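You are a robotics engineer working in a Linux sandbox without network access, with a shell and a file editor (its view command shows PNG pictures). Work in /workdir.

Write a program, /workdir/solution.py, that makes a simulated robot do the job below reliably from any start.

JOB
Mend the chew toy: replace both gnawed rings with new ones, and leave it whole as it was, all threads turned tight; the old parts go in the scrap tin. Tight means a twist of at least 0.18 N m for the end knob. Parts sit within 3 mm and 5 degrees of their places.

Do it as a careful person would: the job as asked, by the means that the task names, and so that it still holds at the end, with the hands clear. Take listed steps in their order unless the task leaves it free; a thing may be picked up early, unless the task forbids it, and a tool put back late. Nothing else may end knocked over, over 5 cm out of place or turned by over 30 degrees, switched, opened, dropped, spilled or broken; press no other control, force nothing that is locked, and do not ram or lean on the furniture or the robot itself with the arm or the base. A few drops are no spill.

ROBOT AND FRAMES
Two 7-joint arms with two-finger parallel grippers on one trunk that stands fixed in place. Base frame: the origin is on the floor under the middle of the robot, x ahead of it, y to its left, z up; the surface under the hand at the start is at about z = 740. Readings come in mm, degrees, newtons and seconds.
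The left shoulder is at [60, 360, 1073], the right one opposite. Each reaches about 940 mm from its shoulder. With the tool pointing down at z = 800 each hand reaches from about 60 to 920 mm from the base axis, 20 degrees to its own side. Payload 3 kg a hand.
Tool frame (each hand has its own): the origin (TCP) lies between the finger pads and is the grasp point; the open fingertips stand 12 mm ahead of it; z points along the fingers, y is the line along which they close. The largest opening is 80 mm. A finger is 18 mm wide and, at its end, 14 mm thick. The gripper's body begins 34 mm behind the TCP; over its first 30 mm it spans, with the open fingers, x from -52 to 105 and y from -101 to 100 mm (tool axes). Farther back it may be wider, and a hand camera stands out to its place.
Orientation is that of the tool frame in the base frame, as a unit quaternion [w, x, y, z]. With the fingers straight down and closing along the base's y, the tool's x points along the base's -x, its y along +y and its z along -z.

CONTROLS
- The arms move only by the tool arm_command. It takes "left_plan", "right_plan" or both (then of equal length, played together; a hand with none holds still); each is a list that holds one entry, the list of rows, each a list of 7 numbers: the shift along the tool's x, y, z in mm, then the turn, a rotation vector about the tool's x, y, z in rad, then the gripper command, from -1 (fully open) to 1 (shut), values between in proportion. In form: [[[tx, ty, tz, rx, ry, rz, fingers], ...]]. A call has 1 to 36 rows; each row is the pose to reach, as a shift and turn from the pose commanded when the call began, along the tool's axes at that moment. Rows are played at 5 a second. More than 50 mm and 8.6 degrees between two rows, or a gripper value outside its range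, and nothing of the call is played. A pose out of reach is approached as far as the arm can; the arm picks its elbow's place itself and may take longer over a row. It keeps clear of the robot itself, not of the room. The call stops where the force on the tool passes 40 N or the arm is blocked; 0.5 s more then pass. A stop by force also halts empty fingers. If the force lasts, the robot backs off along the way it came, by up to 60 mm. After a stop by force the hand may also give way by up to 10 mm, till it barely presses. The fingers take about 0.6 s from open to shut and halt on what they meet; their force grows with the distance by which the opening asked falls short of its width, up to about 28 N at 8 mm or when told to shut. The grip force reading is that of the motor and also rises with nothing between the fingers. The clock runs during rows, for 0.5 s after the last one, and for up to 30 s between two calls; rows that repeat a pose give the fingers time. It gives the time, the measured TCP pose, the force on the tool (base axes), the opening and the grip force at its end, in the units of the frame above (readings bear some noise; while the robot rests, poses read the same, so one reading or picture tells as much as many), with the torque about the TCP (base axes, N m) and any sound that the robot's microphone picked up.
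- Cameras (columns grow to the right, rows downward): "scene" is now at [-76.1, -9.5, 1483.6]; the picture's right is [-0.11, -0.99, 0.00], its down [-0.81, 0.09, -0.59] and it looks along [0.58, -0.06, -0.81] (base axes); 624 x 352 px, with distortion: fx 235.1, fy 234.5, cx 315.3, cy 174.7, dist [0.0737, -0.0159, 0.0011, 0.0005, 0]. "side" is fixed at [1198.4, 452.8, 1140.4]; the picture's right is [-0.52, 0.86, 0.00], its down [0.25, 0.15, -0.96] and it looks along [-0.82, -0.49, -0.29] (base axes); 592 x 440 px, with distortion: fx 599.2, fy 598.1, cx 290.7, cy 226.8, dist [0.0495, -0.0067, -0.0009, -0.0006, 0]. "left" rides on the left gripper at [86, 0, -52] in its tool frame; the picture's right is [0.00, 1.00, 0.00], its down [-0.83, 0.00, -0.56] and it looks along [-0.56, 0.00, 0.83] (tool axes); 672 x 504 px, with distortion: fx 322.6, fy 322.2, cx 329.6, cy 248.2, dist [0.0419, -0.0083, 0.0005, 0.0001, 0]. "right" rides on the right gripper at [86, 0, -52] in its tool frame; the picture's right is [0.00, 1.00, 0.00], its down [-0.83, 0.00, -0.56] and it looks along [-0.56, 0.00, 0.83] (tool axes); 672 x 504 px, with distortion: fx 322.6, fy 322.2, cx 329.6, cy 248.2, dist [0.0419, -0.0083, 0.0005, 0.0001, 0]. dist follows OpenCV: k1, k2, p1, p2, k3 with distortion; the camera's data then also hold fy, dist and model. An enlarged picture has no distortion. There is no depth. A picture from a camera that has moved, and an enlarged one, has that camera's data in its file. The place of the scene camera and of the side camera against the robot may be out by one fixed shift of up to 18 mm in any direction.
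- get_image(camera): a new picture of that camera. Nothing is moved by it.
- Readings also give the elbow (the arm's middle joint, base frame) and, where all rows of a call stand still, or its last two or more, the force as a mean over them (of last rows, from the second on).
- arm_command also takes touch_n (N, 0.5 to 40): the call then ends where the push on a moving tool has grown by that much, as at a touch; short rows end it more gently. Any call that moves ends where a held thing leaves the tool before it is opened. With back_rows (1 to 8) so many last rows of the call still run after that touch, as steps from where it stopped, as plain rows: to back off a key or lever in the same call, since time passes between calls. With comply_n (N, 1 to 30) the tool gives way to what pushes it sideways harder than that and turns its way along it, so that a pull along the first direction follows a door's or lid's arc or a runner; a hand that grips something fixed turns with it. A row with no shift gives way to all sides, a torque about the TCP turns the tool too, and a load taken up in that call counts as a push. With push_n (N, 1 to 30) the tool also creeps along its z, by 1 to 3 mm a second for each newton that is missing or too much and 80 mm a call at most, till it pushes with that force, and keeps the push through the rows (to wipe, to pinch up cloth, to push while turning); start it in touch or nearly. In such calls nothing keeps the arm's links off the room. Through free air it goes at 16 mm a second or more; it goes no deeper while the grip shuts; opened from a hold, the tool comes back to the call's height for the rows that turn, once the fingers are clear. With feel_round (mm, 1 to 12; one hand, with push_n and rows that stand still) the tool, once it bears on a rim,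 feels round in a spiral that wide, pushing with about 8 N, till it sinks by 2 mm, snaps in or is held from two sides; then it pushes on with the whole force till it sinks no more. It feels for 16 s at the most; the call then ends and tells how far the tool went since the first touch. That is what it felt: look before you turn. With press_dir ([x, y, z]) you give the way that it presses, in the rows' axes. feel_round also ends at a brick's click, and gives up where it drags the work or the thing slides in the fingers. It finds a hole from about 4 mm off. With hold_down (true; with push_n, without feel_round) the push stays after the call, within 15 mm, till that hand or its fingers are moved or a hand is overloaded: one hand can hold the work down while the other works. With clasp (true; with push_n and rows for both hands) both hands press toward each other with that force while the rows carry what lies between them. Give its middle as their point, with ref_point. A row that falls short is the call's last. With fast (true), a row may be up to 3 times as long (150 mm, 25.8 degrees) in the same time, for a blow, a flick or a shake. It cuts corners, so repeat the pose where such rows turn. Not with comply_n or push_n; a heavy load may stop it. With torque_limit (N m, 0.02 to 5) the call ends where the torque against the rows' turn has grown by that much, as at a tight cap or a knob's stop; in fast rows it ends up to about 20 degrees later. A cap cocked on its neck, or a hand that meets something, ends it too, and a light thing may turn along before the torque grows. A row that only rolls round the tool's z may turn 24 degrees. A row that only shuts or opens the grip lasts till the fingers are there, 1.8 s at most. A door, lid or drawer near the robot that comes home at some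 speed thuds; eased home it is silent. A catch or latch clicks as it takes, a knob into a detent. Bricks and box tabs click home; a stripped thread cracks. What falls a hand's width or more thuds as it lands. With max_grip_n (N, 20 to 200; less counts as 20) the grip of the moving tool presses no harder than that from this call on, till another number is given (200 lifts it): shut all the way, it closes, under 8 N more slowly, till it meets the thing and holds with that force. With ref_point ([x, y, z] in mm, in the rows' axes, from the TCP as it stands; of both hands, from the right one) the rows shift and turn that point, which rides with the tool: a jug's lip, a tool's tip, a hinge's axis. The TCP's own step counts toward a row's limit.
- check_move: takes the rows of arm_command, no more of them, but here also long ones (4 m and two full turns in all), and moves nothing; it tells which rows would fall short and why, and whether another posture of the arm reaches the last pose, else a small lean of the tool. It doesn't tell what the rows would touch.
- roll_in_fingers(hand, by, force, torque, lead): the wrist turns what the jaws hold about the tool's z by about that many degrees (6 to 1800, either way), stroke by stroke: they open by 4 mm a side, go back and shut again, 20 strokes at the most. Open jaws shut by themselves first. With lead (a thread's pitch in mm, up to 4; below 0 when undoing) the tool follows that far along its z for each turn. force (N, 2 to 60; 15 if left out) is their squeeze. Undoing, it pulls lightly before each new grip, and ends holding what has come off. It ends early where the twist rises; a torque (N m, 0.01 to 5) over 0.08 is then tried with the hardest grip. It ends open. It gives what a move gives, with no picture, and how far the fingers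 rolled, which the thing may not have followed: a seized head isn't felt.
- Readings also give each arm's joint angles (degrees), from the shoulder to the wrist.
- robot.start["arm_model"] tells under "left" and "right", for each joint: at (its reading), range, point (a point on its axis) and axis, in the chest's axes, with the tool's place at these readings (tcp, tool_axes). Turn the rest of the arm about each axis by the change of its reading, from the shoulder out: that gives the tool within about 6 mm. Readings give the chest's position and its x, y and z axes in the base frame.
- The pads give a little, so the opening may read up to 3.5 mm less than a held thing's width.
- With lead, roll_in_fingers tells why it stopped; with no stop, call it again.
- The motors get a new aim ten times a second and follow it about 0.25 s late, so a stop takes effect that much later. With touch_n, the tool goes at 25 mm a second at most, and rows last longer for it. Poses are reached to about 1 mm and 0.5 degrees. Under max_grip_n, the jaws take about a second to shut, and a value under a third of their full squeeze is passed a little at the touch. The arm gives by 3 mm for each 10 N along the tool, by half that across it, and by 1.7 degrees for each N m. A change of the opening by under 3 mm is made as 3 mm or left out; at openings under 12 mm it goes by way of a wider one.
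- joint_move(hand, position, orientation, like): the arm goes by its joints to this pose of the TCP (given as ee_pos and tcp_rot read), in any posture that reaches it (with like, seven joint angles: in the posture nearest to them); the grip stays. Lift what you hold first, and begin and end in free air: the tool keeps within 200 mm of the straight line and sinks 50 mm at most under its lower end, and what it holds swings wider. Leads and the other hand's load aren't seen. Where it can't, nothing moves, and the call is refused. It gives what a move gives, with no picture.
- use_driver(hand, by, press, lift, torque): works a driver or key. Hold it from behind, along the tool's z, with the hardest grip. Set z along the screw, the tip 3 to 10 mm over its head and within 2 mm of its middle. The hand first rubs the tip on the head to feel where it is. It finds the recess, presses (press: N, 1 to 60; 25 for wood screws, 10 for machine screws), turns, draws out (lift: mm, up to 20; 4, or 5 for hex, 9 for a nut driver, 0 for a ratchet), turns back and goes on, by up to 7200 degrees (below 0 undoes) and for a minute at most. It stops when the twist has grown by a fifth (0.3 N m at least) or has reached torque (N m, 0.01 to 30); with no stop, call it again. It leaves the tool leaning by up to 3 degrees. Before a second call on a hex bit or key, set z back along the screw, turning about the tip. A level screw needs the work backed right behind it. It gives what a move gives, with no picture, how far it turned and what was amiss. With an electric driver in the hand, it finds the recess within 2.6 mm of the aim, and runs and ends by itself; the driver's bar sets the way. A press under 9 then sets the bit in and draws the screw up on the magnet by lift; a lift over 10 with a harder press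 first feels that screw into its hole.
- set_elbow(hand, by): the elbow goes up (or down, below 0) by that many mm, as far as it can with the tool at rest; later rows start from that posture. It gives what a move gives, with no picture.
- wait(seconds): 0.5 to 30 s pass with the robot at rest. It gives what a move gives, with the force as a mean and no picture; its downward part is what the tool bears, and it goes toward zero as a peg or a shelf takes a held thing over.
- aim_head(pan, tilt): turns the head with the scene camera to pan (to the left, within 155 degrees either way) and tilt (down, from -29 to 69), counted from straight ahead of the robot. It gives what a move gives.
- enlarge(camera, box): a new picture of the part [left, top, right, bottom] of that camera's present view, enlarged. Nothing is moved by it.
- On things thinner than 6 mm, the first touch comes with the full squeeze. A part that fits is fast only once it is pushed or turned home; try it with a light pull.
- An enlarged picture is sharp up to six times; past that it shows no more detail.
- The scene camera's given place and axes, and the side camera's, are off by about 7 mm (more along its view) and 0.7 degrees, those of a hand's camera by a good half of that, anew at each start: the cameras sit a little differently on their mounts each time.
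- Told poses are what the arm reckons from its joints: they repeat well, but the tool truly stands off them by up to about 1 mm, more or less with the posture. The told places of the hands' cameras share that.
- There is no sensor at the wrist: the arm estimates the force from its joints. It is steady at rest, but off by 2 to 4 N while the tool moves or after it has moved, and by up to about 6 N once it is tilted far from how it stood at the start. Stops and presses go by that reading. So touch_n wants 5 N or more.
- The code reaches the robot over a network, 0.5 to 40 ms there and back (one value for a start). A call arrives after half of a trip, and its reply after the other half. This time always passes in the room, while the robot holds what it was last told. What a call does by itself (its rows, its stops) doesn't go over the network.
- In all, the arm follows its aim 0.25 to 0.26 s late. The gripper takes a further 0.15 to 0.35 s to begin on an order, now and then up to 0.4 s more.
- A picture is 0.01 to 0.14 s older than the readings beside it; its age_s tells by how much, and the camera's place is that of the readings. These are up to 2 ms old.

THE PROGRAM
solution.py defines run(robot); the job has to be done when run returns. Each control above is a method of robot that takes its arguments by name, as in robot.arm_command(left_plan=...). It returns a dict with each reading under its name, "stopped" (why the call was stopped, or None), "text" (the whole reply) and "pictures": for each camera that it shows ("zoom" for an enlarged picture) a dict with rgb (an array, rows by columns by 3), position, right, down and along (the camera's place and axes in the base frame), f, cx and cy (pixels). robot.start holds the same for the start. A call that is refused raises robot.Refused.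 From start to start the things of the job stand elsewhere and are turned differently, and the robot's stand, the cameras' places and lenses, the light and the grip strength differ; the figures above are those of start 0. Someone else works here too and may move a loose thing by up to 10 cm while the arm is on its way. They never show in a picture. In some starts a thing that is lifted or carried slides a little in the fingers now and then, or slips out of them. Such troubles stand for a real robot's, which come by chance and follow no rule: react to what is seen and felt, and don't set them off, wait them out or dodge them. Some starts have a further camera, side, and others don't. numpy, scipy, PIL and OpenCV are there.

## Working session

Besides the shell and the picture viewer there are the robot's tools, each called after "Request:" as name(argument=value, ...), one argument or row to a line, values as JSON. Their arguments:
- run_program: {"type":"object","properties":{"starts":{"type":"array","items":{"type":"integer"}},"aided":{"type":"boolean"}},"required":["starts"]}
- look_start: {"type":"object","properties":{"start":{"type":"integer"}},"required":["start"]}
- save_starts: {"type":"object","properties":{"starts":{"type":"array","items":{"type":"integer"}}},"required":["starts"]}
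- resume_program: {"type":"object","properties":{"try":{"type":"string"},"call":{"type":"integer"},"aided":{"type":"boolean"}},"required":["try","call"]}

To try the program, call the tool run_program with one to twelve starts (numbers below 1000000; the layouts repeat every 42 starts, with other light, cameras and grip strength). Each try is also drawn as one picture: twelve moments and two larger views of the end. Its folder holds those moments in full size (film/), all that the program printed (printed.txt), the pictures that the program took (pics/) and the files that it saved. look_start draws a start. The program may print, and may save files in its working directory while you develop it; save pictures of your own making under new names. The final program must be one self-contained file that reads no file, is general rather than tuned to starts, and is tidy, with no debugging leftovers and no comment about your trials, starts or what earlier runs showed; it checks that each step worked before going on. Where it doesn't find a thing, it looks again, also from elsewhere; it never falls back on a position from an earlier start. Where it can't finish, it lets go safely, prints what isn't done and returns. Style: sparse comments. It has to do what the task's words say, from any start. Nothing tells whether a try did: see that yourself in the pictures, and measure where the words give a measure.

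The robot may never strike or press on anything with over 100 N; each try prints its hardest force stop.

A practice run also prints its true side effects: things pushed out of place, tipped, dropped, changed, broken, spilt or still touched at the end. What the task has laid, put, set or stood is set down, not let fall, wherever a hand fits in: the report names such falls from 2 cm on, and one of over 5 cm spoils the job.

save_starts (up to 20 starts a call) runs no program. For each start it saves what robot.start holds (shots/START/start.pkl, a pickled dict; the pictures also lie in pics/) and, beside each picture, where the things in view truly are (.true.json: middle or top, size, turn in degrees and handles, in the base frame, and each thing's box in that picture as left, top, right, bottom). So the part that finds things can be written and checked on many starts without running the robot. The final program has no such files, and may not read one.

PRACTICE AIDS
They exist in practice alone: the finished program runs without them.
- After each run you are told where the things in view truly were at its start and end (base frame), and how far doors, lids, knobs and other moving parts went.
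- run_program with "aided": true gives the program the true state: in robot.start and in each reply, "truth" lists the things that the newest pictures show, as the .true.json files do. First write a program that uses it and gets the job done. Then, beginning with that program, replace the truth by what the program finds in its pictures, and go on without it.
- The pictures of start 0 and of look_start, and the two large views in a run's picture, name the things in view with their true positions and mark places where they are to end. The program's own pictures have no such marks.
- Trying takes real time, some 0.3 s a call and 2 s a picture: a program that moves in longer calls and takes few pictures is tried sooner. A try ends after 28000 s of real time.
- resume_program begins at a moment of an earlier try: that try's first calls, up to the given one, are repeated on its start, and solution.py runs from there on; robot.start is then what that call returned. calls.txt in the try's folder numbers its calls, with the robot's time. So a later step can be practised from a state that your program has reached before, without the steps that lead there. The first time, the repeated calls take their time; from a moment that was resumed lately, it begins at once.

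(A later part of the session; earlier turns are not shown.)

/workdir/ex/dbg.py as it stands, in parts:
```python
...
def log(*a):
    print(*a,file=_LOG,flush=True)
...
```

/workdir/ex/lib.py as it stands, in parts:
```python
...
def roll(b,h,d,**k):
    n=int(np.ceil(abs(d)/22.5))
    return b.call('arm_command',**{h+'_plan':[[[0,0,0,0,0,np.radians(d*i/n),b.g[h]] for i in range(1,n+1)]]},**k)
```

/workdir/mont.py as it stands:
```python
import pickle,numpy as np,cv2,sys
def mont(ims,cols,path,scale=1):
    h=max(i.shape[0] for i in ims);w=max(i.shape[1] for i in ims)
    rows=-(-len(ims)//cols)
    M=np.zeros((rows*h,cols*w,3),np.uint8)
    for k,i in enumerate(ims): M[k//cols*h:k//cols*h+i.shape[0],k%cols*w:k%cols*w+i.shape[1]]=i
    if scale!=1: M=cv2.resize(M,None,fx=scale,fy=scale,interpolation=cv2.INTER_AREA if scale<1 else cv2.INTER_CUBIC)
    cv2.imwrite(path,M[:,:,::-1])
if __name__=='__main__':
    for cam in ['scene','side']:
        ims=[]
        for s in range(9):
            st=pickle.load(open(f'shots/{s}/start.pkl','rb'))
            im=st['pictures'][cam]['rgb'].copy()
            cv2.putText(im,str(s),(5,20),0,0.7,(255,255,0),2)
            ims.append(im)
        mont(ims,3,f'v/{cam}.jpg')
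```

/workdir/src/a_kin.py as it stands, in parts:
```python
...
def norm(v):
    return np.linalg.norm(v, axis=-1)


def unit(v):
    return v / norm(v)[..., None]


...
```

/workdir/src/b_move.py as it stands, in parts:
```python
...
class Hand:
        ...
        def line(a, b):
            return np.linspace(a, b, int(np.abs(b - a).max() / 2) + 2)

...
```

```bash
cd /workdir && cat > t.py <<'E'
import pickle,numpy as np,cv2
from mont import mont
ims=[]
for s in range(6):
    st=pickle.load(open(f'shots/{s}/start.pkl','rb'))
    for c in ['left','right']:
        p=st['pictures'][c]
        ims.append(p['rgb'][310:,:].copy())
        print(s,c,{k:(v if k!='rgb' else v.shape) for k,v in p.items()})
mont(ims,2,'v/a.jpg',1.2)
E
python3 t.py | cut -c1-420; ls runs/014*/pics | head -50
```

```text
0 left {'position': array([ 421.5,  309.6, 1131.2]), 'right': array([ 0.001 ,  1.    , -0.0017]), 'down': array([8.266e-01, 1.000e-04, 5.628e-01]), 'along': array([ 0.5628, -0.0019, -0.8266]), 'f': 322.6, 'cx': 329.6, 'cy': 248.2, 'fy': 322.2, 'dist': array([ 0.0419, -0.0083,  0.0005,  0.0001,  0.    ]), 'model': 'radial', 'age_s': 0.035, 'rgb': (504, 672, 3)}
0 right {'position': array([ 569.2, -235.4, 1128.5]), 'right': array([ 2.0e-04,  1.0e+00, -1.4e-03]), 'down': array([8.267e-01, 6.000e-04, 5.626e-01]), 'along': array([ 0.5626, -0.0012, -0.8267]), 'f': 322.6, 'cx': 329.6, 'cy': 248.2, 'fy': 322.2, 'dist': array([ 0.0419, -0.0083,  0.0005,  0.0001,  0.    ]), 'model': 'radial', 'age_s': 0.037, 'rgb': (504, 672, 3)}
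1 left {'position': array([ 554.8,  175.6, 1169.4]), 'right': array([-2.0e-04,  1.0e+00,  1.1e-03]), 'down': array([ 8.274e-01, -4.000e-04,  5.616e-01]), 'along': array([ 0.5616,  0.001 , -0.8274]), 'f': 322.6, 'cx': 329.6, 'cy': 248.2, 'fy': 322.2, 'dist': array([ 0.0419, -0.0083,  0.0005,  0.0001,  0.    ]), 'model': 'radial', 'age_s': 0.044, 'rgb': (504, 672, 3)}
1 right {'position': array([ 396.4, -255.3, 1070.8]), 'right': array([-7.0e-04,  1.0e+00,  1.3e-03]), 'down': array([ 8.265e-01, -1.000e-04,  5.629e-01]), 'along': array([ 0.5629,  0.0015, -0.8265]), 'f': 322.6, 'cx': 329.6, 'cy': 248.2, 'fy': 322.2, 'dist': array([ 0.0419, -0.0083,  0.0005,  0.0001,  0.    ]), 'model': 'radial', 'age_s': 0.034, 'rgb': (504, 672, 3)}
2 left {'position': array([ 504.8,  193.3, 1082.6]), 'right': array([ 0.0022,  1.    , -0.0013]), 'down': array([ 0.8273, -0.0011,  0.5618]), 'along': array([ 0.5618, -0.0023, -0.8273]), 'f': 322.6, 'cx': 329.6, 'cy': 248.2, 'fy': 322.2, 'dist': array([ 0.0419, -0.0083,  0.0005,  0.0001,  0.    ]), 'model': 'radial', 'age_s': 0.022, 'rgb': (504, 672, 3)}
2 right {'position': array([ 527.9, -221.7, 1155.8]), 'right': array([ 2.4e-03,  1.0e+00, -9.0e-04]), 'down': array([ 0.8269, -0.0015,  0.5623]), 'along': array([ 0.5623, -0.0022, -0.8269]), 'f': 322.6, 'cx': 329.6, 'cy': 248.2, 'fy': 322.2, 'dist': array([ 0.0419, -0.0083,  0.0005,  0.0001,  0.    ]), 'model': 'radial', 'age_s': 0.019, 'rgb': (504, 672, 3)}
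3 left {'position': array([ 498.7,  292.6, 1092.4]), 'right': array([ 0.0014,  1.    , -0.0013]), 'down': array([ 8.272e-01, -4.000e-04,  5.619e-01]), 'along': array([ 0.5619, -0.0018, -0.8272]), 'f': 322.6, 'cx': 329.6, 'cy': 248.2, 'fy': 322.2, 'dist': array([ 0.0419, -0.0083,  0.0005,  0.0001,  0.    ]), 'model': 'radial', 'age_s': 0.068, 'rgb': (504, 672, 3)}
3 right {'position': array([ 464.7, -201.1, 1068.1]), 'right': array([ 0.0031,  1.    , -0.0017]), 'down': array([ 0.827 , -0.0016,  0.5622]), 'along': array([ 0.5622, -0.0031, -0.827 ]), 'f': 322.6, 'cx': 329.6, 'cy': 248.2, 'fy': 322.2, 'dist': array([ 0.0419, -0.0083,  0.0005,  0.0001,  0.    ]), 'model': 'radial', 'age_s': 0.089, 'rgb': (504, 672, 3)}
4 left {'position': array([ 549.2,  135.3, 1077.1]), 'right': array([ 0.0016,  1.    , -0.0019]), 'down': array([ 8.266e-01, -3.000e-04,  5.628e-01]), 'along': array([ 0.5628, -0.0024, -0.8266]), 'f': 322.6, 'cx': 329.6, 'cy': 248.2, 'fy': 322.2, 'dist': array([ 0.0419, -0.0083,  0.0005,  0.0001,  0.    ]), 'model': 'radial', 'age_s': 0.041, 'rgb': (504, 672, 3)}
4 right {'position': array([ 387.2, -388. , 1082.6]), 'right': array([ 1.0e-04,  1.0e+00, -1.9e-03]), 'down': array([0.8275, 0.001 , 0.5614]), 'along': array([ 0.5614, -0.0016, -0.8275]), 'f': 322.6, 'cx': 329.6, 'cy': 248.2, 'fy': 322.2, 'dist': array([ 0.0419, -0.0083,  0.0005,  0.0001,  0.    ]), 'model': 'radial', 'age_s': 0.023, 'rgb': (504, 672, 3)}
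5 left {'position': array([ 399.7,  303.8, 1103.3]), 'right': array([ 0.0019,  1.    , -0.0026]), 'down': array([ 8.266e-01, -1.000e-04,  5.628e-01]), 'along': array([ 0.5628, -0.0032, -0.8266]), 'f': 322.6, 'cx': 329.6, 'cy': 248.2, 'fy': 322.2, 'dist': array([ 0.0419, -0.0083,  0.0005,  0.0001,  0.    ]), 'model': 'radial', 'age_s': 0.128, 'rgb': (504, 672, 3)}
5 right {'position': array([ 453.6, -144.1, 1133.1]), 'right': array([ 0.0024,  1.    , -0.0018]), 'down': array([ 0.8268, -0.001 ,  0.5624]), 'along': array([ 0.5624, -0.003 , -0.8269]), 'f': 322.6, 'cx': 329.6, 'cy': 248.2, 'fy': 322.2, 'dist': array([ 0.0419, -0.0083,  0.0005,  0.0001,  0.    ]), 'model': 'radial', 'age_s': 0.125, 'rgb': (504, 672, 3)}
130_zoom.json
130_zoom.png
131_side.json
131_side.png
141_left.json
141_left.png
145_left.json
145_left.png
147_left.json
147_left.png
155_left.json
155_left.png
160_left.json
160_left.png
162_left.json
162_left.png
170_left.json
170_left.png
175_left.json
175_left.png
177_left.json
177_left.png
185_left.json
185_left.png
189_left.json
189_left.png
190_side.json
190_side.png
191_zoom.json
191_zoom.png
193_left.json
193_left.png
202_left.json
202_left.png
207_side.json
207_side.png
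209_left.json
209_left.png
213_left.json
213_left.png
216_left.json
216_left.png
221_side.json
221_side.png
223_left.json
223_left.png
227_left.json
227_left.png
231_left.json
231_left.png
```

View /workdir/v/a.jpg

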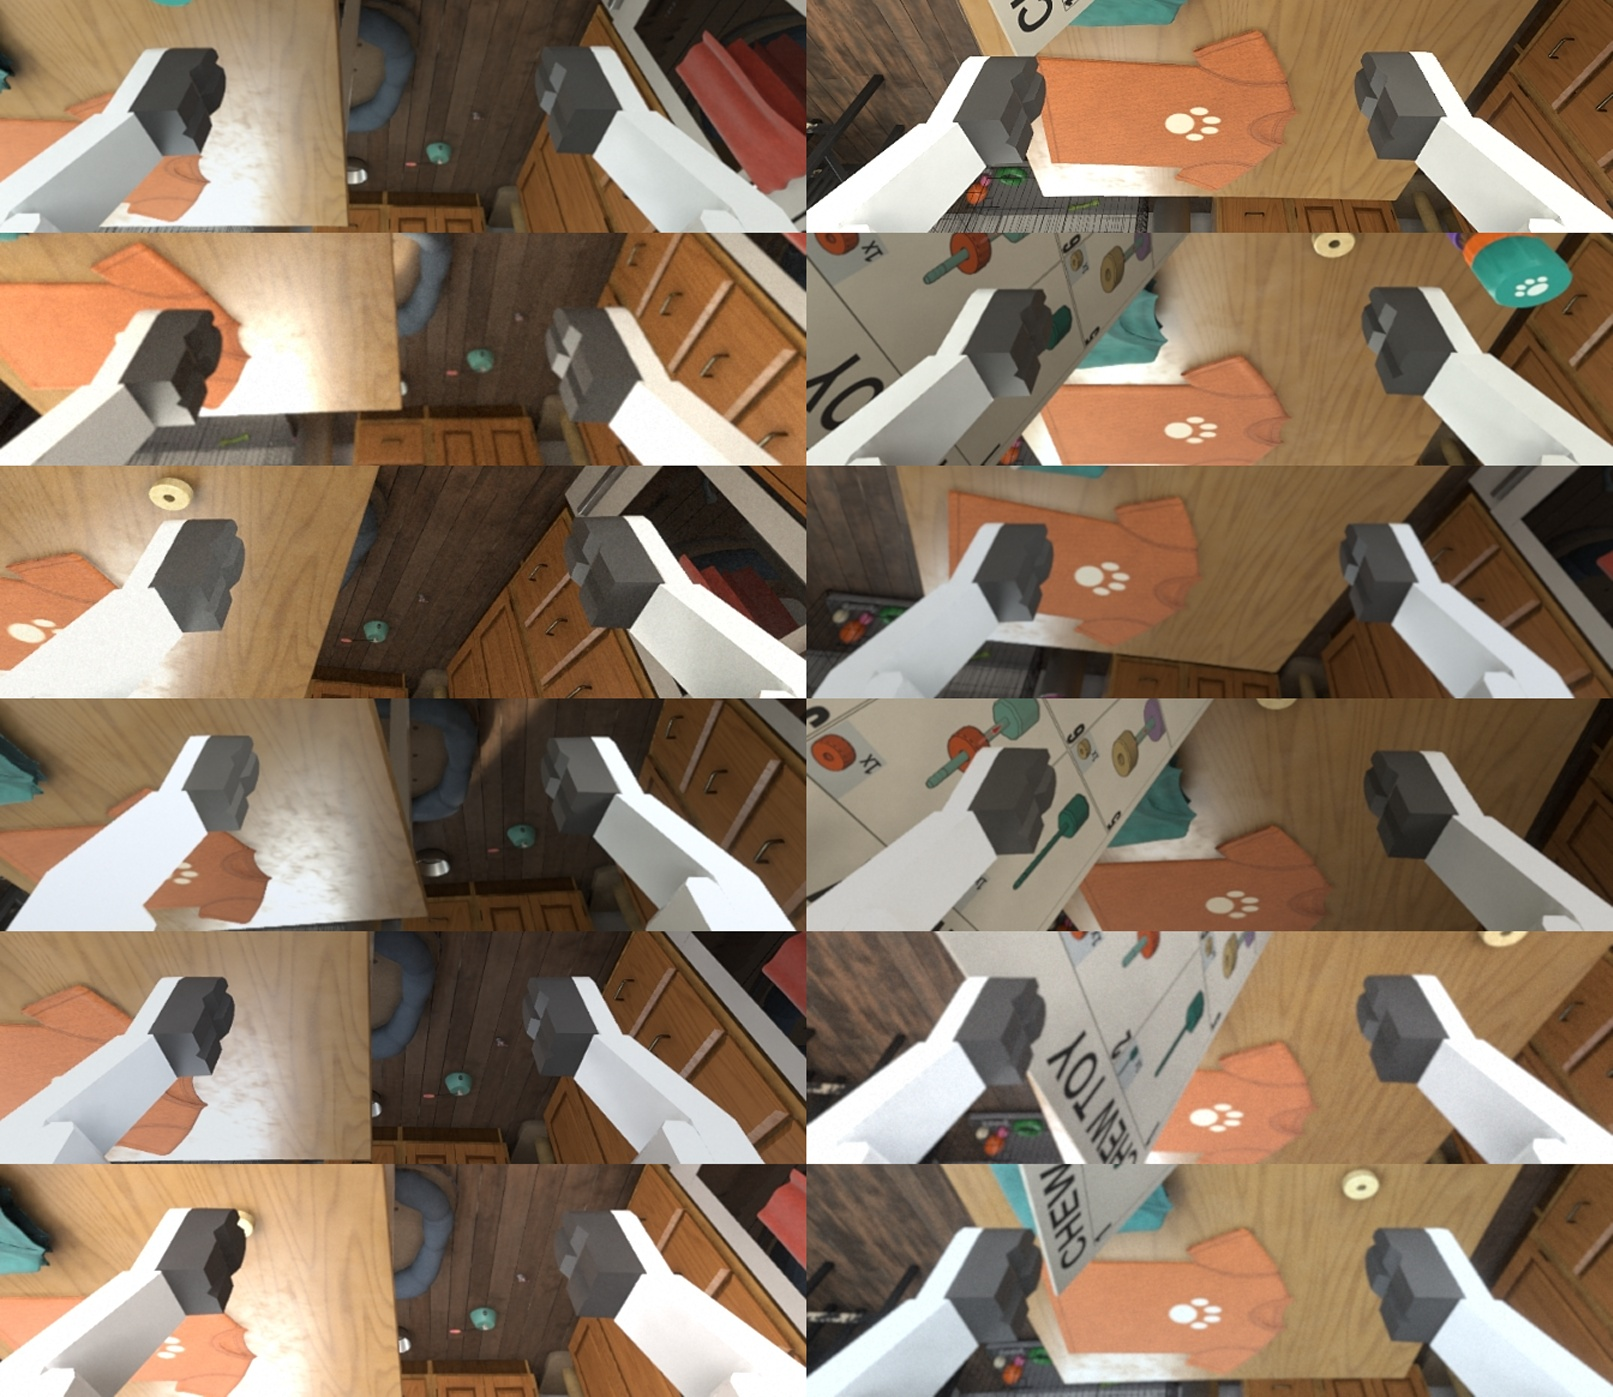

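```bash
cd /workdir && cat > t.py <<'E'
import pickle,numpy as np,cv2
from mont import mont
ims=[]
for s,c in [(0,'right'),(2,'left'),(4,'left')]:
    st=pickle.load(open(f'shots/{s}/start.pkl','rb'))
    p=st['pictures'][c]
    for x0 in (90,435):
        im=cv2.resize(p['rgb'][335:465,x0:x0+150],None,fx=5,fy=5,interpolation=cv2.INTER_CUBIC)
        for k in range(0,150,10):
            cv2.putText(im,str(x0+k),(k*5-8,10),0,0.35,(0,255,0),1); cv2.line(im,(k*5+2,12),(k*5+2,18),(0,255,0))
            cv2.putText(im,str(335+k),(0,k*5+5),0,0.35,(0,255,0),1)
        ims.append(im)
mont(ims[:4],2,'v/a.jpg',1)
E
python3 t.py
```

```text
(no output)
```

View /workdir/v/a.jpg

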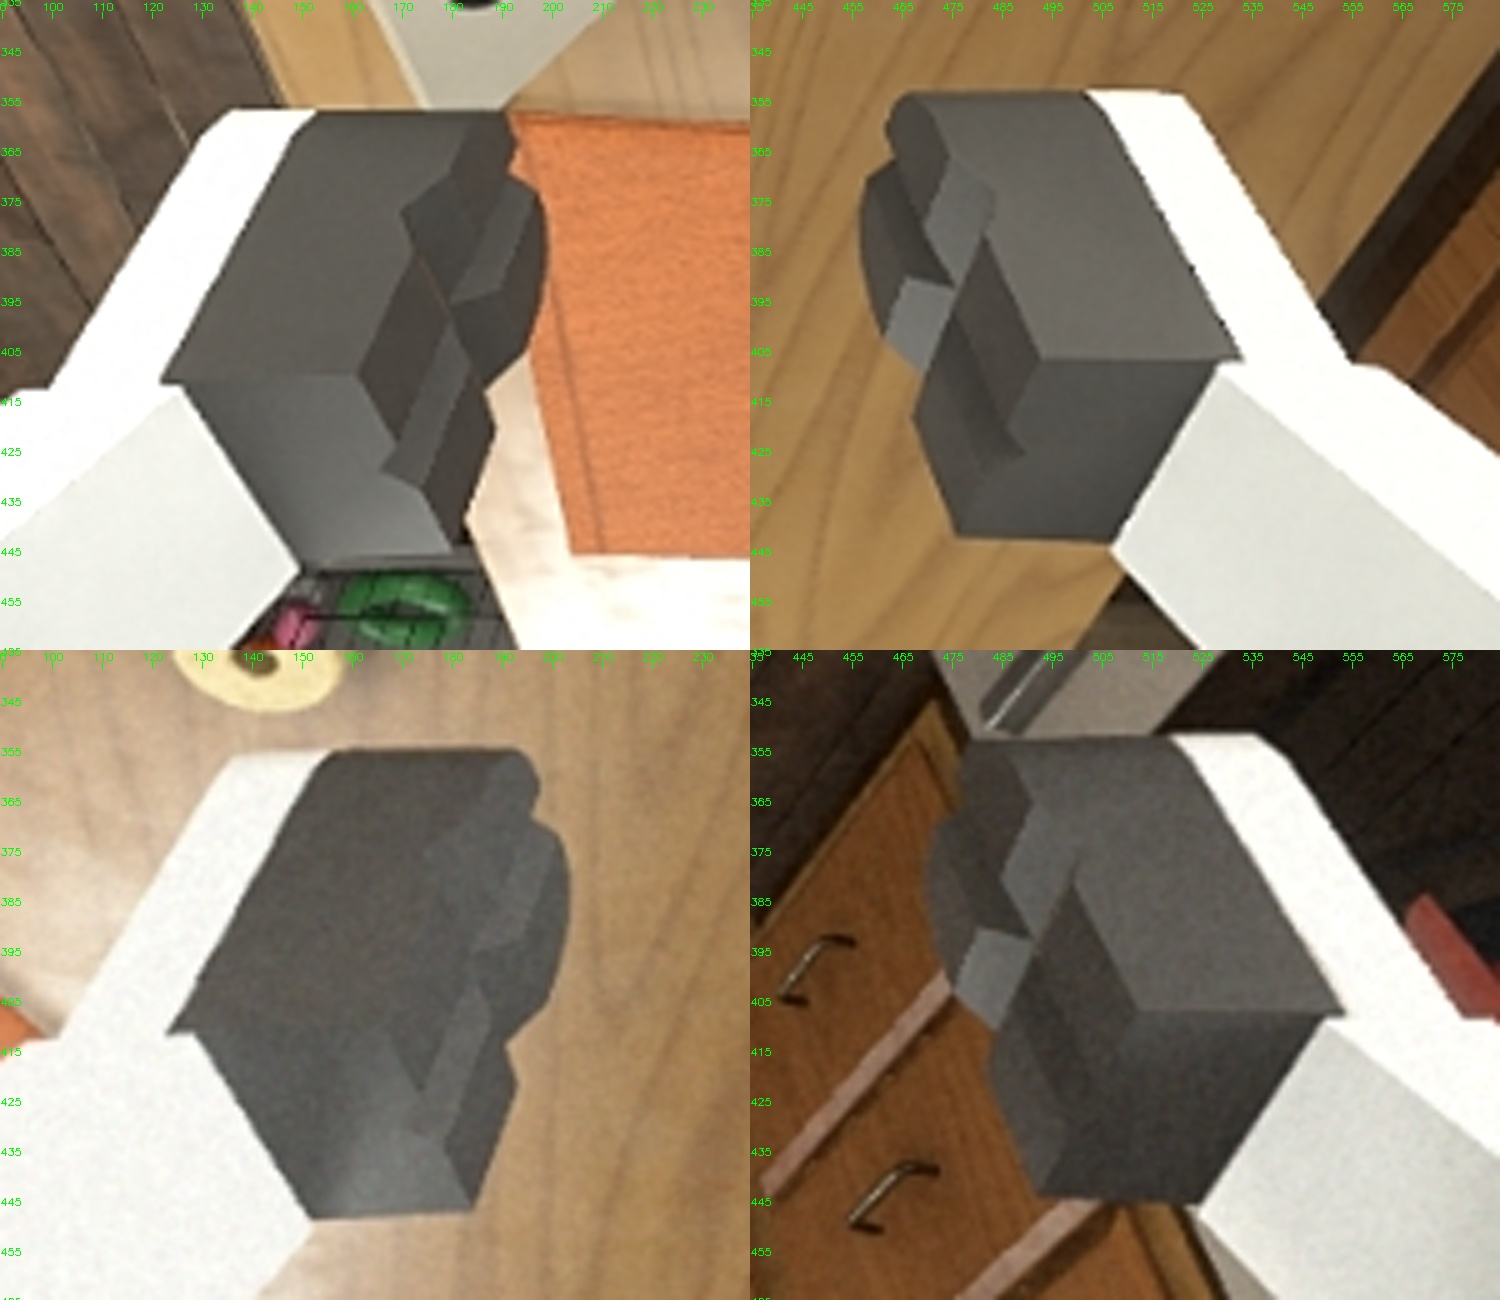

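```bash
cd /workdir && cat > src/c_view.py <<'E'


# ---------------------------------------------------------------- pictures

class View:
    """A picture with its camera's place, corrected by a shift and a turn in the camera's own axes."""

    def __init__(self, picture, lens=np.zeros(6)):
        self.picture = picture
        self.rgb = np.asarray(picture['rgb'], np.float32)
        told = np.array([picture['right'], picture['down'], picture['along']], float).T
        self.position = np.array(picture['position'], float) + told @ lens[:3]
        self.axes = told @ Rotation.from_rotvec(lens[3:], degrees=True).as_matrix()
        self.focal = np.array([picture['f'], picture.get('fy', picture['f'])])
        self.middle = np.array([picture['cx'], picture['cy']])
        self.dist = np.array(picture.get('dist', np.zeros(5)), float)

    def project(self, points):
        local = (points - self.position) @ self.axes
        x, y = np.moveaxis(np.clip(local[..., :2] / np.maximum(local[..., 2:], 1e-3), -2, 2), -1, 0)
        k1, k2, p1, p2, k3 = self.dist
        r2 = np.minimum(x * x + y * y, 4)
        gain = 1 + r2 * (k1 + r2 * (k2 + r2 * k3))
        bent = [x * gain + 2 * p1 * x * y + p2 * (r2 + 2 * x * x), y * gain + 2 * p2 * x * y + p1 * (r2 + 2 * y * y)]
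        return np.stack(bent, -1) * self.focal + self.middle

    def sample(self, points, image=None):
        """The colours at points in space; NaN outside the picture."""
        image = self.rgb if image is None else image
        pixels = self.project(points).astype(np.float32)
        flat = pixels.reshape(-1, 2)
        padded = np.pad(flat, ((0, -len(flat) % 1024), (0, 0))).reshape(-1, 1024, 2)
        values = cv2.remap(image, padded, None, cv2.INTER_LINEAR, borderValue=(np.nan,) * 3)
        return values.reshape(-1, *image.shape[2:])[:len(flat)].reshape(pixels.shape[:-1] + image.shape[2:])


def pad_borders(width):
    """Points on the two borders between each dark pad and its white finger, in the tool's frame."""
    k = np.linspace(0, 1, 12)
    lines = [np.stack([np.full(12, PAD_FACE[0]), np.full(12, width / 2 + PAD_FACE[1]), -6 + 14 * k], 1),
             np.stack([-7 + 13 * k, np.full(12, width / 2 + PAD_HEEL[0]), np.full(12, PAD_HEEL[1])], 1)]
    return np.array([line * [1, side, 1] for side in (1, -1) for line in lines])


def find_lens(picture, pose, width):
    """How a hand's camera truly sits, judged by where it shows the finger pads."""
    borders = pad_borders(width)
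    outward = np.sign(borders[..., 1:2]) * pose[1][:, 1]
    points = pose[0] + borders @ pose[1].T
    view = View(picture)
    grey = cv2.GaussianBlur(view.rgb.min(2), (0, 0), 0.8)
    steps = np.arange(-10, 10.1, 1.0)
    shifts = np.stack(np.meshgrid(steps, steps, steps), -1).reshape(-1, 3)
    moved = points - (shifts @ view.axes.T)[:, None, None]
    rise = (view.sample(moved + 1.2 * outward, grey) - view.sample(moved - 1.2 * outward, grey)).mean(-1)
    lens = np.append(shifts[np.log(np.maximum(rise, 1)).sum(-1).argmax()], np.zeros(3))
    free = [0, 1, 2, 5]
    for reach in (2.5, 1.5):
        offsets = np.linspace(-reach, reach, 41)
        view = View(picture, lens)
        profile = view.sample(points[:, :, None] + offsets[:, None] * outward[:, :, None], grey)
        slope = np.maximum(np.gradient(profile, axis=-1), 0) ** 2 + 1e-6
        seen = view.project(points + (slope @ offsets / slope.sum(-1))[..., None] * outward)

        def misses(values):
            lens[free] = values
            return (View(picture, lens).project(points) - seen).ravel()

        fit = least_squares(misses, lens[free], loss='soft_l1', diff_step=None)
        lens[free] = fit.x
    return lens, fit.fun
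E
cat > t.py <<'E'
import pickle,time
exec(open('src/a_kin.py').read()); exec(open('src/c_view.py').read())
np.set_printoptions(precision=2, suppress=True, linewidth=220)
PAD_FACE=(8.8,10.2); PAD_HEEL=(9.2,-6.8)
L=[];R=[]
for s in range(44):
    st=pickle.load(open(f'shots/{s}/start.pkl','rb'))
    for c in ['left','right']:
        p=dict(st['pictures'][c]); p['rgb']=p['rgb'].astype(np.float32)
        pose=np.array(st[c+'_ee_pos']),Rotation.from_quat(np.roll(st[c+'_tcp_rot'],-1)).as_matrix()
        t=time.time(); l,r=find_lens(p,pose,st[c+'_gripper_width'])
        L.append(l);R.append(r.reshape(4,12,2))
        if s<5 or r.std()>.5: print(s,c,l,r.std().round(2),(p['position']-pose[0])@pose[1],round(time.time()-t,2))
L=np.array(L);print(L.mean(0),L.std(0),np.abs(L).max(0)); print(np.mean(R,0)[:,::3,0]); print(np.sort(norm(L[:,:3]-L[:,:3].mean(0))))
E
python3 t.py
```

```text
Traceback (most recent call last):
  File "/workdir/t.py", line 11, in <module>
    t=time.time(); l,r=find_lens(p,pose,st[c+'_gripper_width'])
                       ~~~~~~~~~^^^^^^^^^^^^^^^^^^^^^^^^^^^^^^^
  File "<string>", line 69, in find_lens
ValueError: Residuals are not finite in the initial point.
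```

```bash
cd /workdir && sed -i 's/np.log(np.maximum(rise, 1))/np.log(np.fmax(rise, 1))/' src/c_view.py && python3 t.py
```

```text
0 left [ 3.81  1.09  0.19  0.    0.   -0.01] 0.52 [ 86.2   0.5 -51.5] 0.13
0 right [ 1.35  0.19  0.39  0.    0.   -0.04] 0.97 [ 87.1  -0.6 -51.4] 0.1
1 left [ 2.29 -4.13  4.77  0.    0.   -0.02] 0.9 [ 86.5   0.6 -51.8] 0.09
1 right [-0.62  0.91  0.82  0.    0.   -0.02] 0.59 [ 87.5  -0.8 -51.4] 0.09
2 left [-2.08  0.93  3.86  0.    0.   -0.03] 0.77 [ 86.4    0.3  -51.83] 0.09
2 right [ 2.45 -2.97 -7.93  0.    0.   -0.01] 0.2 [ 87.4  -0.5 -51.3] 0.09
3 left [-1.67  0.88 -9.28  0.    0.    0.03] 0.33 [ 86.5   0.8 -51.8] 0.11
3 right [-1.51  1.02  0.04  0.    0.    0.02] 0.8 [ 87.4   -0.48 -51.4 ] 0.1
4 left [ 4.64 -0.13 -7.29  0.    0.   -0.01] 0.31 [ 86.2    0.43 -51.47] 0.09
4 right [ 1.05  3.03  1.06  0.    0.   -0.03] 0.56 [ 87.3  -0.6 -51.4] 0.08
5 left [-1.34  1.93 -0.14  0.    0.    0.01] 0.56 [ 86.2    0.53 -51.6 ] 0.08
6 right [-0.63  1.78  4.56  0.    0.   -0.04] 0.63 [ 87.4   -0.7  -51.37] 0.08
9 right [ 3.59  0.13 -7.7   0.    0.   -0.01] 0.6 [ 87.2  -0.8 -51.2] 0.08
10 left [ 2.38 -1.84 -3.67  0.    0.   -0.04] 0.63 [ 86.2   0.4 -51.7] 0.08
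11 left [ -0.31  -6.19 -10.36   0.     0.    -0.  ] 1.66 [ 84.     0.57 -47.9 ] 0.08
12 left [-0.09  1.81  0.59  0.    0.    0.01] 0.67 [ 86.2    0.3  -51.97] 0.08
12 right [ 0.63  4.83 -5.43  0.    0.    0.  ] 0.55 [ 87.3   -0.48 -51.12] 0.08
13 right [-0.48  2.87  2.71  0.    0.   -0.03] 0.74 [ 87.3   -0.6  -51.33] 0.08
15 right [ 1.12  2.12  2.25  0.    0.   -0.03] 0.52 [ 87.2  -0.1 -51. ] 0.09
16 left [-3.03  2.74 -2.6   0.    0.    0.05] 0.68 [ 86.6    0.73 -51.67] 0.09
16 right [-1.41  0.78 -2.47  0.    0.   -0.  ] 0.62 [ 87.3  -0.5 -51.4] 0.09
17 left [-2.88 -3.06 -8.14  0.    0.   -0.  ] 1.11 [ 86.4    0.67 -51.5 ] 0.09
18 left [-0.96  1.03 -9.94  0.    0.   -0.01] 2.0 [ 86.    0.5 -51.6] 0.09
18 right [1.16 2.86 4.71 0.   0.   0.04] 0.76 [ 87.4   -0.83 -51.5 ] 0.09
19 left [-0.6  -2.9   4.19  0.    0.    0.01] 0.5 [ 86.5   0.7 -52. ] 0.1
19 right [ 0.14 -0.28  2.43  0.    0.    0.01] 0.85 [ 87.1   -0.43 -51.3 ] 0.09
20 left [ 5.24 -5.72 -1.49  0.    0.    0.05] 1.79 [ 86.5   0.5 -51.7] 0.08
21 right [ 0.08  1.05 -1.9   0.    0.   -0.01] 0.91 [ 87.3  -0.4 -51.3] 0.08
22 right [ 3.29  4.05 -9.87  0.    0.   -0.05] 0.61 [ 87.2  -0.8 -51.4] 0.08
23 left [-3.48 -6.98 -1.96  0.    0.    0.  ] 0.9 [ 86.4   0.7 -51.8] 0.08
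24 left [ 6.71  6.22 -1.46  0.    0.    0.04] 1.78 [ 85.4    0.73 -50.67] 0.1
26 left [4.74 2.03 3.06 0.   0.   0.02] 0.57 [ 86.4   0.4 -51.7] 0.09
26 right [3.06 1.81 0.59 0.   0.   0.  ] 0.69 [ 87.4  -0.6 -51.1] 0.09
27 left [-4.6  -1.73  1.53  0.    0.   -0.04] 0.56 [ 86.2    0.77 -51.7 ] 0.09
28 right [ 3.09 -0.02  0.97  0.    0.   -0.  ] 1.17 [ 87.3   -0.77 -51.7 ] 0.09
29 left [-2.15 -0.3  -2.66  0.    0.   -0.01] 0.71 [ 86.6    0.7  -51.53] 0.08
30 left [2.8  1.2  5.41 0.   0.   0.02] 0.68 [ 86.6    0.6  -51.43] 0.08
30 right [ 1.71  1.15  0.33  0.    0.   -0.04] 0.98 [ 87.2   -0.5  -51.57] 0.08
32 right [-1.64  1.12  0.25  0.    0.   -0.04] 0.55 [ 87.5   -0.4  -51.53] 0.08
33 left [ 1.53  1.92  0.82  0.    0.   -0.01] 0.65 [ 86.2   0.6 -51.6] 0.09
33 right [ 2.14  0.2  -7.58  0.    0.    0.  ] 1.92 [ 87.2  -0.4 -51.2] 0.1
34 right [-0.73  1.08 -7.81  0.    0.    0.01] 0.61 [ 87.5  -0.6 -51.3] 0.11
36 left [-5.12 -3.19 -0.38  0.    0.   -0.02] 0.66 [ 86.6   1.  -51.9] 0.09
38 left [-6.11 -1.09 -1.19  0.    0.    0.  ] 0.65 [ 86.4    0.47 -51.9 ] 0.09
38 right [ 3.73 -0.18 -7.41  0.    0.   -0.01] 0.58 [ 87.4   -0.37 -51.23] 0.08
39 left [ 0.42 -1.84 -1.67  0.    0.    0.05] 0.74 [ 86.1   0.7 -51.7] 0.08
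39 right [ 2.47 -0.03 -0.06  0.    0.   -0.03] 0.76 [ 87.4  -0.4 -51.3] 0.08
40 left [-0.16 -2.06 -2.12  0.    0.    0.02] 0.57 [ 86.3   0.3 -51.7] 0.08
40 right [-0.35 -2.86 -1.72  0.    0.   -0.  ] 0.59 [ 87.5  -0.6 -51.3] 0.08
41 left [-1.74  3.94 -8.16  0.    0.   -0.  ] 0.8 [ 86.2   0.8 -51.7] 0.07
42 right [-0.42  1.96 -1.09  0.    0.    0.02] 0.53 [ 87.4   -0.8  -51.13] 0.08
43 left [ 3.2   1.73  0.42  0.    0.   -0.03] 0.67 [ 86.3   0.8 -51.4] 0.1
43 right [ 0.02  2.02 -0.95  0.    0.   -0.01] 0.54 [ 87.3   -0.6  -51.17] 0.09
[-0.01  0.34 -2.22  0.    0.   -0.  ] [2.63 2.61 4.36 0.   0.   0.02] [ 6.71  6.98 10.48  0.    0.    0.05]
[[-0.39 -0.49 -0.33 -0.25]
 [ 0.23  0.44  0.34  0.23]
 [ 0.1   0.2   0.2   0.23]
 [ 0.1  -0.35 -0.23 -0.21]]
[ 0.79  0.8   1.49  1.85  2.02  2.11  2.12  2.15  2.28  2.28  2.37  2.38  2.4   2.8   2.84  2.87  2.94  2.95  3.07  3.12  3.16  3.18  3.19  3.25  3.31  3.41  3.54  3.65  3.76  3.88  4.37  4.38  4.39  4.42  4.46  4.57
  4.7   4.8   4.94  4.97  5.    5.03  5.06  5.14  5.56  5.57  5.6   5.68  5.69  5.77  5.86  6.01  6.28  6.35  6.38  6.38  6.41  6.45  6.48  6.56  6.69  6.71  6.9   6.96  7.04  7.16  7.19  7.21  7.27  7.3   7.33  7.4
  7.4   7.47  7.81  8.05  8.08  8.1   8.13  8.18  8.25  8.25  8.28  8.61  8.96  9.12  9.43 10.44]
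```

```bash
cd /workdir && python3 - <<'E'
import re
s=open('src/c_view.py').read()
s=s.replace("""            return (View(picture, lens).project(points) - seen).ravel()

        fit = least_squares(misses, lens[free], loss='soft_l1', diff_step=None)""","""            lines = View(picture, lens).project(points)
            across = unit(lines[:, -1:] - lines[:, :1])[..., ::-1] * [1, -1]
            return ((lines - seen) * across).sum(-1).ravel()

        fit = least_squares(misses, lens[free], loss='soft_l1')""")
open('src/c_view.py','w').write(s)
E
cat > t.py <<'E'
import pickle,time
from mont import mont
exec(open('src/a_kin.py').read()); exec(open('src/c_view.py').read())
np.set_printoptions(precision=2, suppress=True, linewidth=220)
PAD_FACE=(8.8,10.2); PAD_HEEL=(9.2,-6.8)
L=[];R=[];ims=[]
for s in range(44):
    st=pickle.load(open(f'shots/{s}/start.pkl','rb'))
    for c in ['left','right']:
        p=dict(st['pictures'][c]); im=p['rgb'].copy(); p['rgb']=p['rgb'].astype(np.float32)
        pose=np.array(st[c+'_ee_pos']),Rotation.from_quat(np.roll(st[c+'_tcp_rot'],-1)).as_matrix()
        t=time.time(); l,r=find_lens(p,pose,st[c+'_gripper_width'])
        L.append(l);R.append(r.reshape(4,12))
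        if s<2 or r.std()>.5 or abs(l[2])>8: 
            print(s,c,l,r.std().round(2),(p['position']-pose[0])@pose[1],round(time.time()-t,2))
            for u in View(p,l).project(pose[0]+pad_borders(80)@pose[1].T).reshape(-1,2): im[int(u[1]+.5),int(u[0]+.5)]=(255,0,0)
            ims.append(im[310:])
mont(ims[:10],2,'v/a.jpg',1.2)
L=np.array(L);print(L.mean(0),L.std(0),np.abs(L).max(0)); print(np.mean(R,0)[:,::3]); print(np.sort(norm(L[:,:3]-L[:,:3].mean(0))))
E
python3 t.py
```

```text
0 left [3.95 1.42 0.21 0.   0.   0.21] 0.16 [ 86.2   0.5 -51.5] 0.12
0 right [1.81 0.56 0.52 0.   0.   0.73] 0.18 [ 87.1  -0.6 -51.4] 0.09
1 left [ 2.54 -3.62  4.85  0.    0.    0.35] 0.2 [ 86.5   0.6 -51.8] 0.1
1 right [-0.45  0.6   0.79  0.    0.    0.25] 0.18 [ 87.5  -0.8 -51.4] 0.1
3 left [-1.91  0.99 -9.28  0.    0.   -0.31] 0.16 [ 86.5   0.8 -51.8] 0.1
7 left [-2.56 -0.82 -9.73  0.    0.    0.2 ] 0.12 [ 86.5    0.64 -51.7 ] 0.1
11 left [ -0.3   -6.47 -10.34   0.     0.     0.08] 2.02 [ 84.     0.57 -47.9 ] 0.1
15 left [-3.07 -2.04 -9.33  0.    0.    0.42] 0.16 [ 86.21   0.73 -51.73] 0.1
18 left [ -0.59   2.5  -10.58   0.     0.     0.57] 1.35 [ 86.    0.5 -51.6] 0.11
20 left [ 4.27 -6.81 -1.99  0.    0.   -1.63] 1.44 [ 86.5   0.5 -51.7] 0.1
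21 left [-3.56  1.6  -9.47  0.    0.   -0.21] 0.21 [ 86.1    0.7  -51.77] 0.11
22 right [ 3.75  4.12 -9.87  0.    0.    0.68] 0.21 [ 87.2  -0.8 -51.4] 0.1
24 left [ 6.13  5.81 -1.24  0.    0.   -1.4 ] 1.7 [ 85.4    0.73 -50.67] 0.1
29 right [-0.26  1.71 -9.25  0.    0.    0.01] 0.2 [ 87.3  -0.6 -51.4] 0.11
33 right [ 1.71  1.6  -9.26  0.    0.   -0.49] 1.97 [ 87.2  -0.4 -51.2] 0.1
35 right [  3.86   2.77 -10.48   0.     0.     0.07] 0.16 [ 87.31  -0.45 -51.63] 0.1
41 left [-1.65  4.54 -8.15  0.    0.    0.15] 0.17 [ 86.2   0.8 -51.7] 0.1
[ 0.01  0.47 -2.24  0.    0.    0.03] [2.62 2.66 4.41 0.   0.   0.38] [ 6.2   6.81 10.58  0.    0.    1.63]
[[ 0.2   0.07 -0.01 -0.08]
 [-0.05 -0.08 -0.02  0.1 ]
 [-0.1  -0.04 -0.02 -0.03]
 [-0.15 -0.03  0.05  0.03]]
[ 0.78  1.25  1.58  1.95  2.08  2.13  2.15  2.23  2.25  2.29  2.36  2.46  2.82  2.83  2.86  2.86  2.88  2.97  3.07  3.16  3.19  3.29  3.34  3.36  3.54  3.62  3.74  3.81  3.96  4.22  4.22  4.49  4.53  4.68  4.69  4.73
  4.73  4.74  4.89  4.97  5.01  5.02  5.25  5.46  5.52  5.65  5.66  5.67  5.75  5.84  6.06  6.13  6.35  6.41  6.42  6.43  6.47  6.53  6.68  6.75  6.82  6.91  6.93  6.95  7.03  7.12  7.18  7.2   7.31  7.32  7.37  7.39
  7.42  7.44  7.71  8.03  8.13  8.15  8.18  8.19  8.31  8.36  8.44  8.56  8.6   9.24  9.38 10.67]
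```

View /workdir/v/a.jpg

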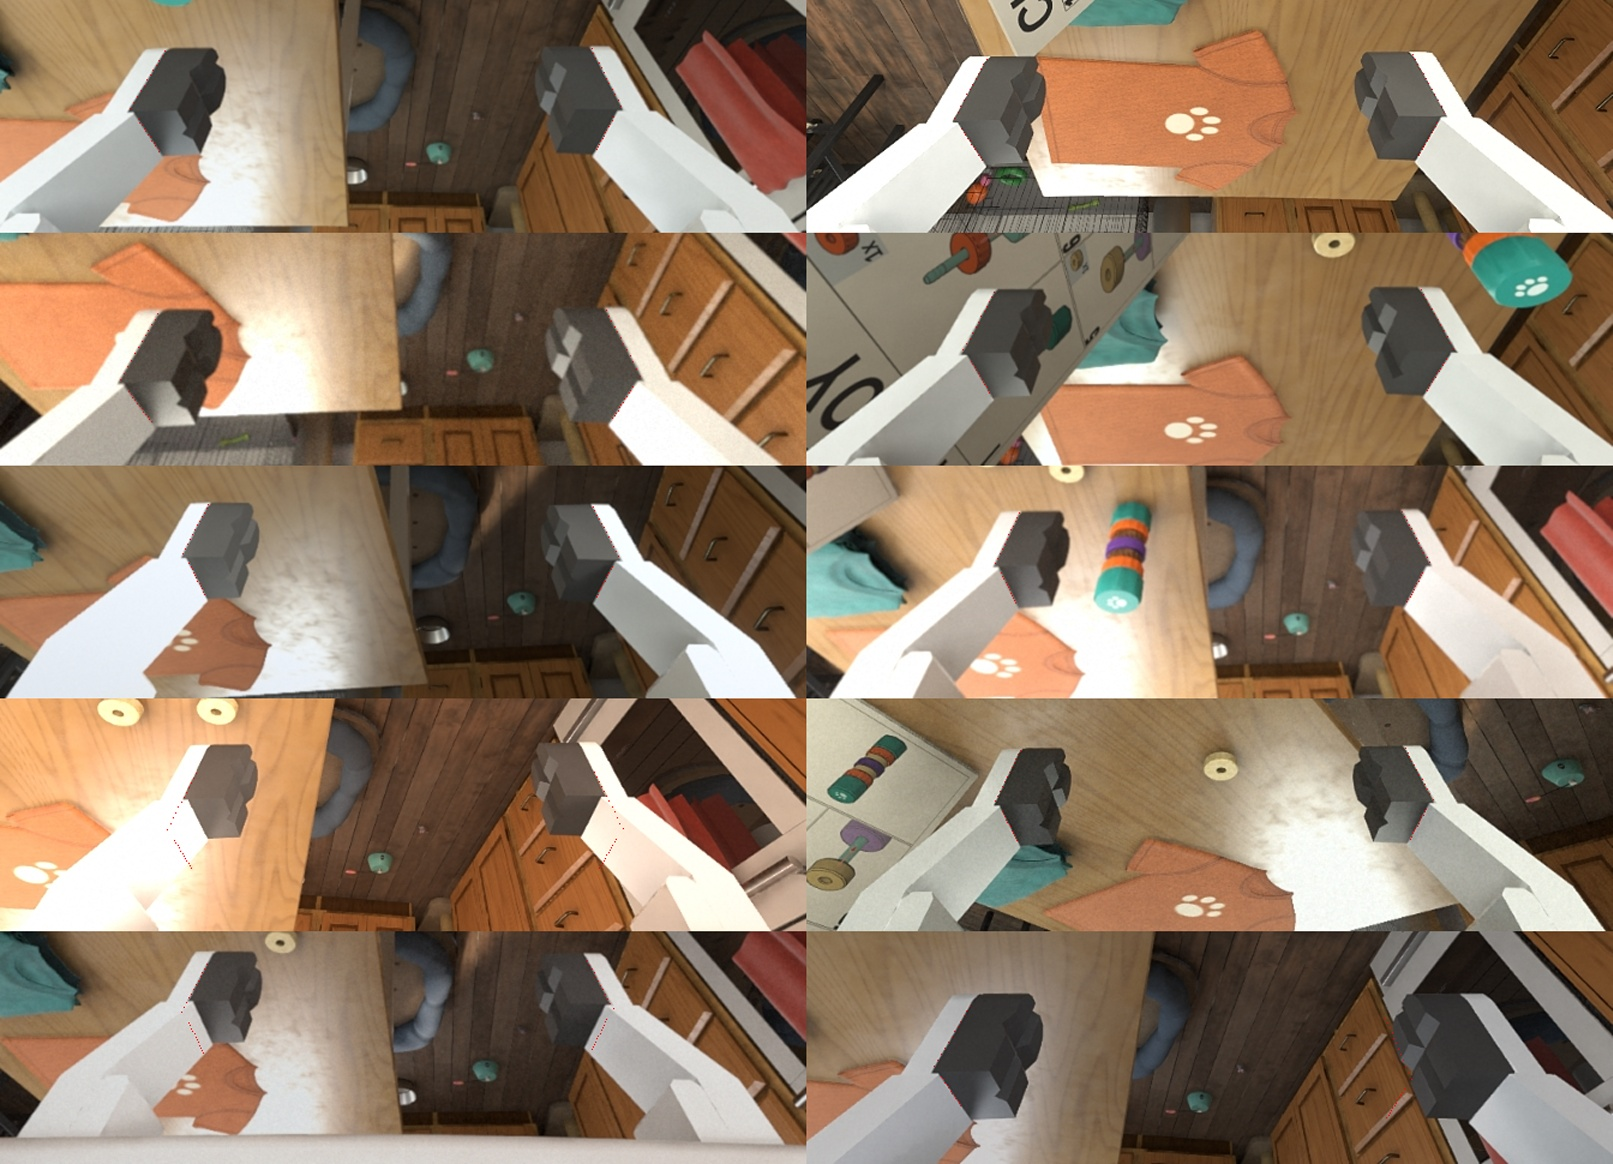

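```bash
cd /workdir && python3 - <<'E'
s=open('src/c_view.py').read()
s=s.replace("""    steps = np.arange(-10, 10.1, 1.0)
    shifts = np.stack(np.meshgrid(steps, steps, steps), -1).reshape(-1, 3)""","""    steps = np.arange(-13, 13.1)
    shifts = np.stack(np.meshgrid(steps, steps, 1.5 * steps), -1).reshape(-1, 3)""")
s=s.replace("""    rise = (view.sample(moved + 1.2 * outward, grey) - view.sample(moved - 1.2 * outward, grey)).mean(-1)
    lens = np.append(shifts[np.log(np.fmax(rise, 1)).sum(-1).argmax()], np.zeros(3))""","""    rise = view.sample(moved + 0.8 * outward, grey) - view.sample(moved - 0.8 * outward, grey)
    lens = np.append(shifts[np.log(np.fmax(rise, 10)).sum((1, 2)).argmax()], np.zeros(3))""")
open('src/c_view.py','w').write(s)
E
sed -i 's/or abs(l\[2\])>8/or abs(l[2])>10/' t.py; python3 t.py
```

```text
0 left [3.95 1.42 0.21 0.   0.   0.21] 0.16 [ 86.2   0.5 -51.5] 0.26
0 right [1.81 0.56 0.52 0.   0.   0.73] 0.18 [ 87.1  -0.6 -51.4] 0.17
1 left [ 2.53 -3.62  4.85  0.    0.    0.35] 0.2 [ 86.5   0.6 -51.8] 0.17
1 right [-0.45  0.6   0.79  0.    0.    0.25] 0.18 [ 87.5  -0.8 -51.4] 0.17
11 left [  0.18  -1.79 -17.29   0.     0.     0.36] 0.18 [ 84.     0.57 -47.9 ] 0.17
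18 left [ -1.55   4.28 -13.11   0.     0.    -0.36] 0.16 [ 86.    0.5 -51.6] 0.18
20 left [-4.03  2.05 12.29  0.    0.    0.03] 0.18 [ 86.5   0.5 -51.7] 0.16
24 left [  0.62  -0.11 -13.74   0.     0.     0.16] 0.32 [ 85.4    0.73 -50.67] 0.16
33 right [  2.38   4.01 -12.76   0.     0.     0.17] 0.12 [ 87.2  -0.4 -51.2] 0.16
35 right [  3.86   2.77 -10.48   0.     0.     0.07] 0.16 [ 87.31  -0.45 -51.63] 0.16
[-0.14  0.6  -2.37  0.    0.    0.06] [2.54 2.43 5.13 0.   0.   0.29] [ 6.2   6.32 17.29  0.    0.    0.73]
[[ 0.17  0.11  0.02 -0.07]
 [-0.07 -0.03  0.01  0.02]
 [-0.05 -0.02 -0.03 -0.05]
 [-0.14 -0.03  0.02  0.05]]
[ 1.02  1.21  1.37  1.86  1.93  1.94  2.02  2.16  2.18  2.28  2.42  2.44  2.69  2.79  2.88  2.89  3.    3.04  3.13  3.17  3.24  3.37  3.48  3.55  3.58  3.85  3.88  3.96  4.01  4.07  4.25  4.55  4.62  4.67  4.79  4.83
  4.85  4.86  4.87  4.89  4.9   5.09  5.11  5.39  5.52  5.59  5.67  5.67  5.7   5.83  5.94  6.15  6.31  6.38  6.48  6.49  6.54  6.55  6.6   6.68  6.81  6.94  6.94  6.97  7.04  7.05  7.15  7.16  7.34  7.36  7.53  7.56
  7.57  7.77  7.88  7.95  8.    8.27  8.34  8.41  8.78  9.15  9.3  11.22 11.42 11.44 15.11 15.24]
```

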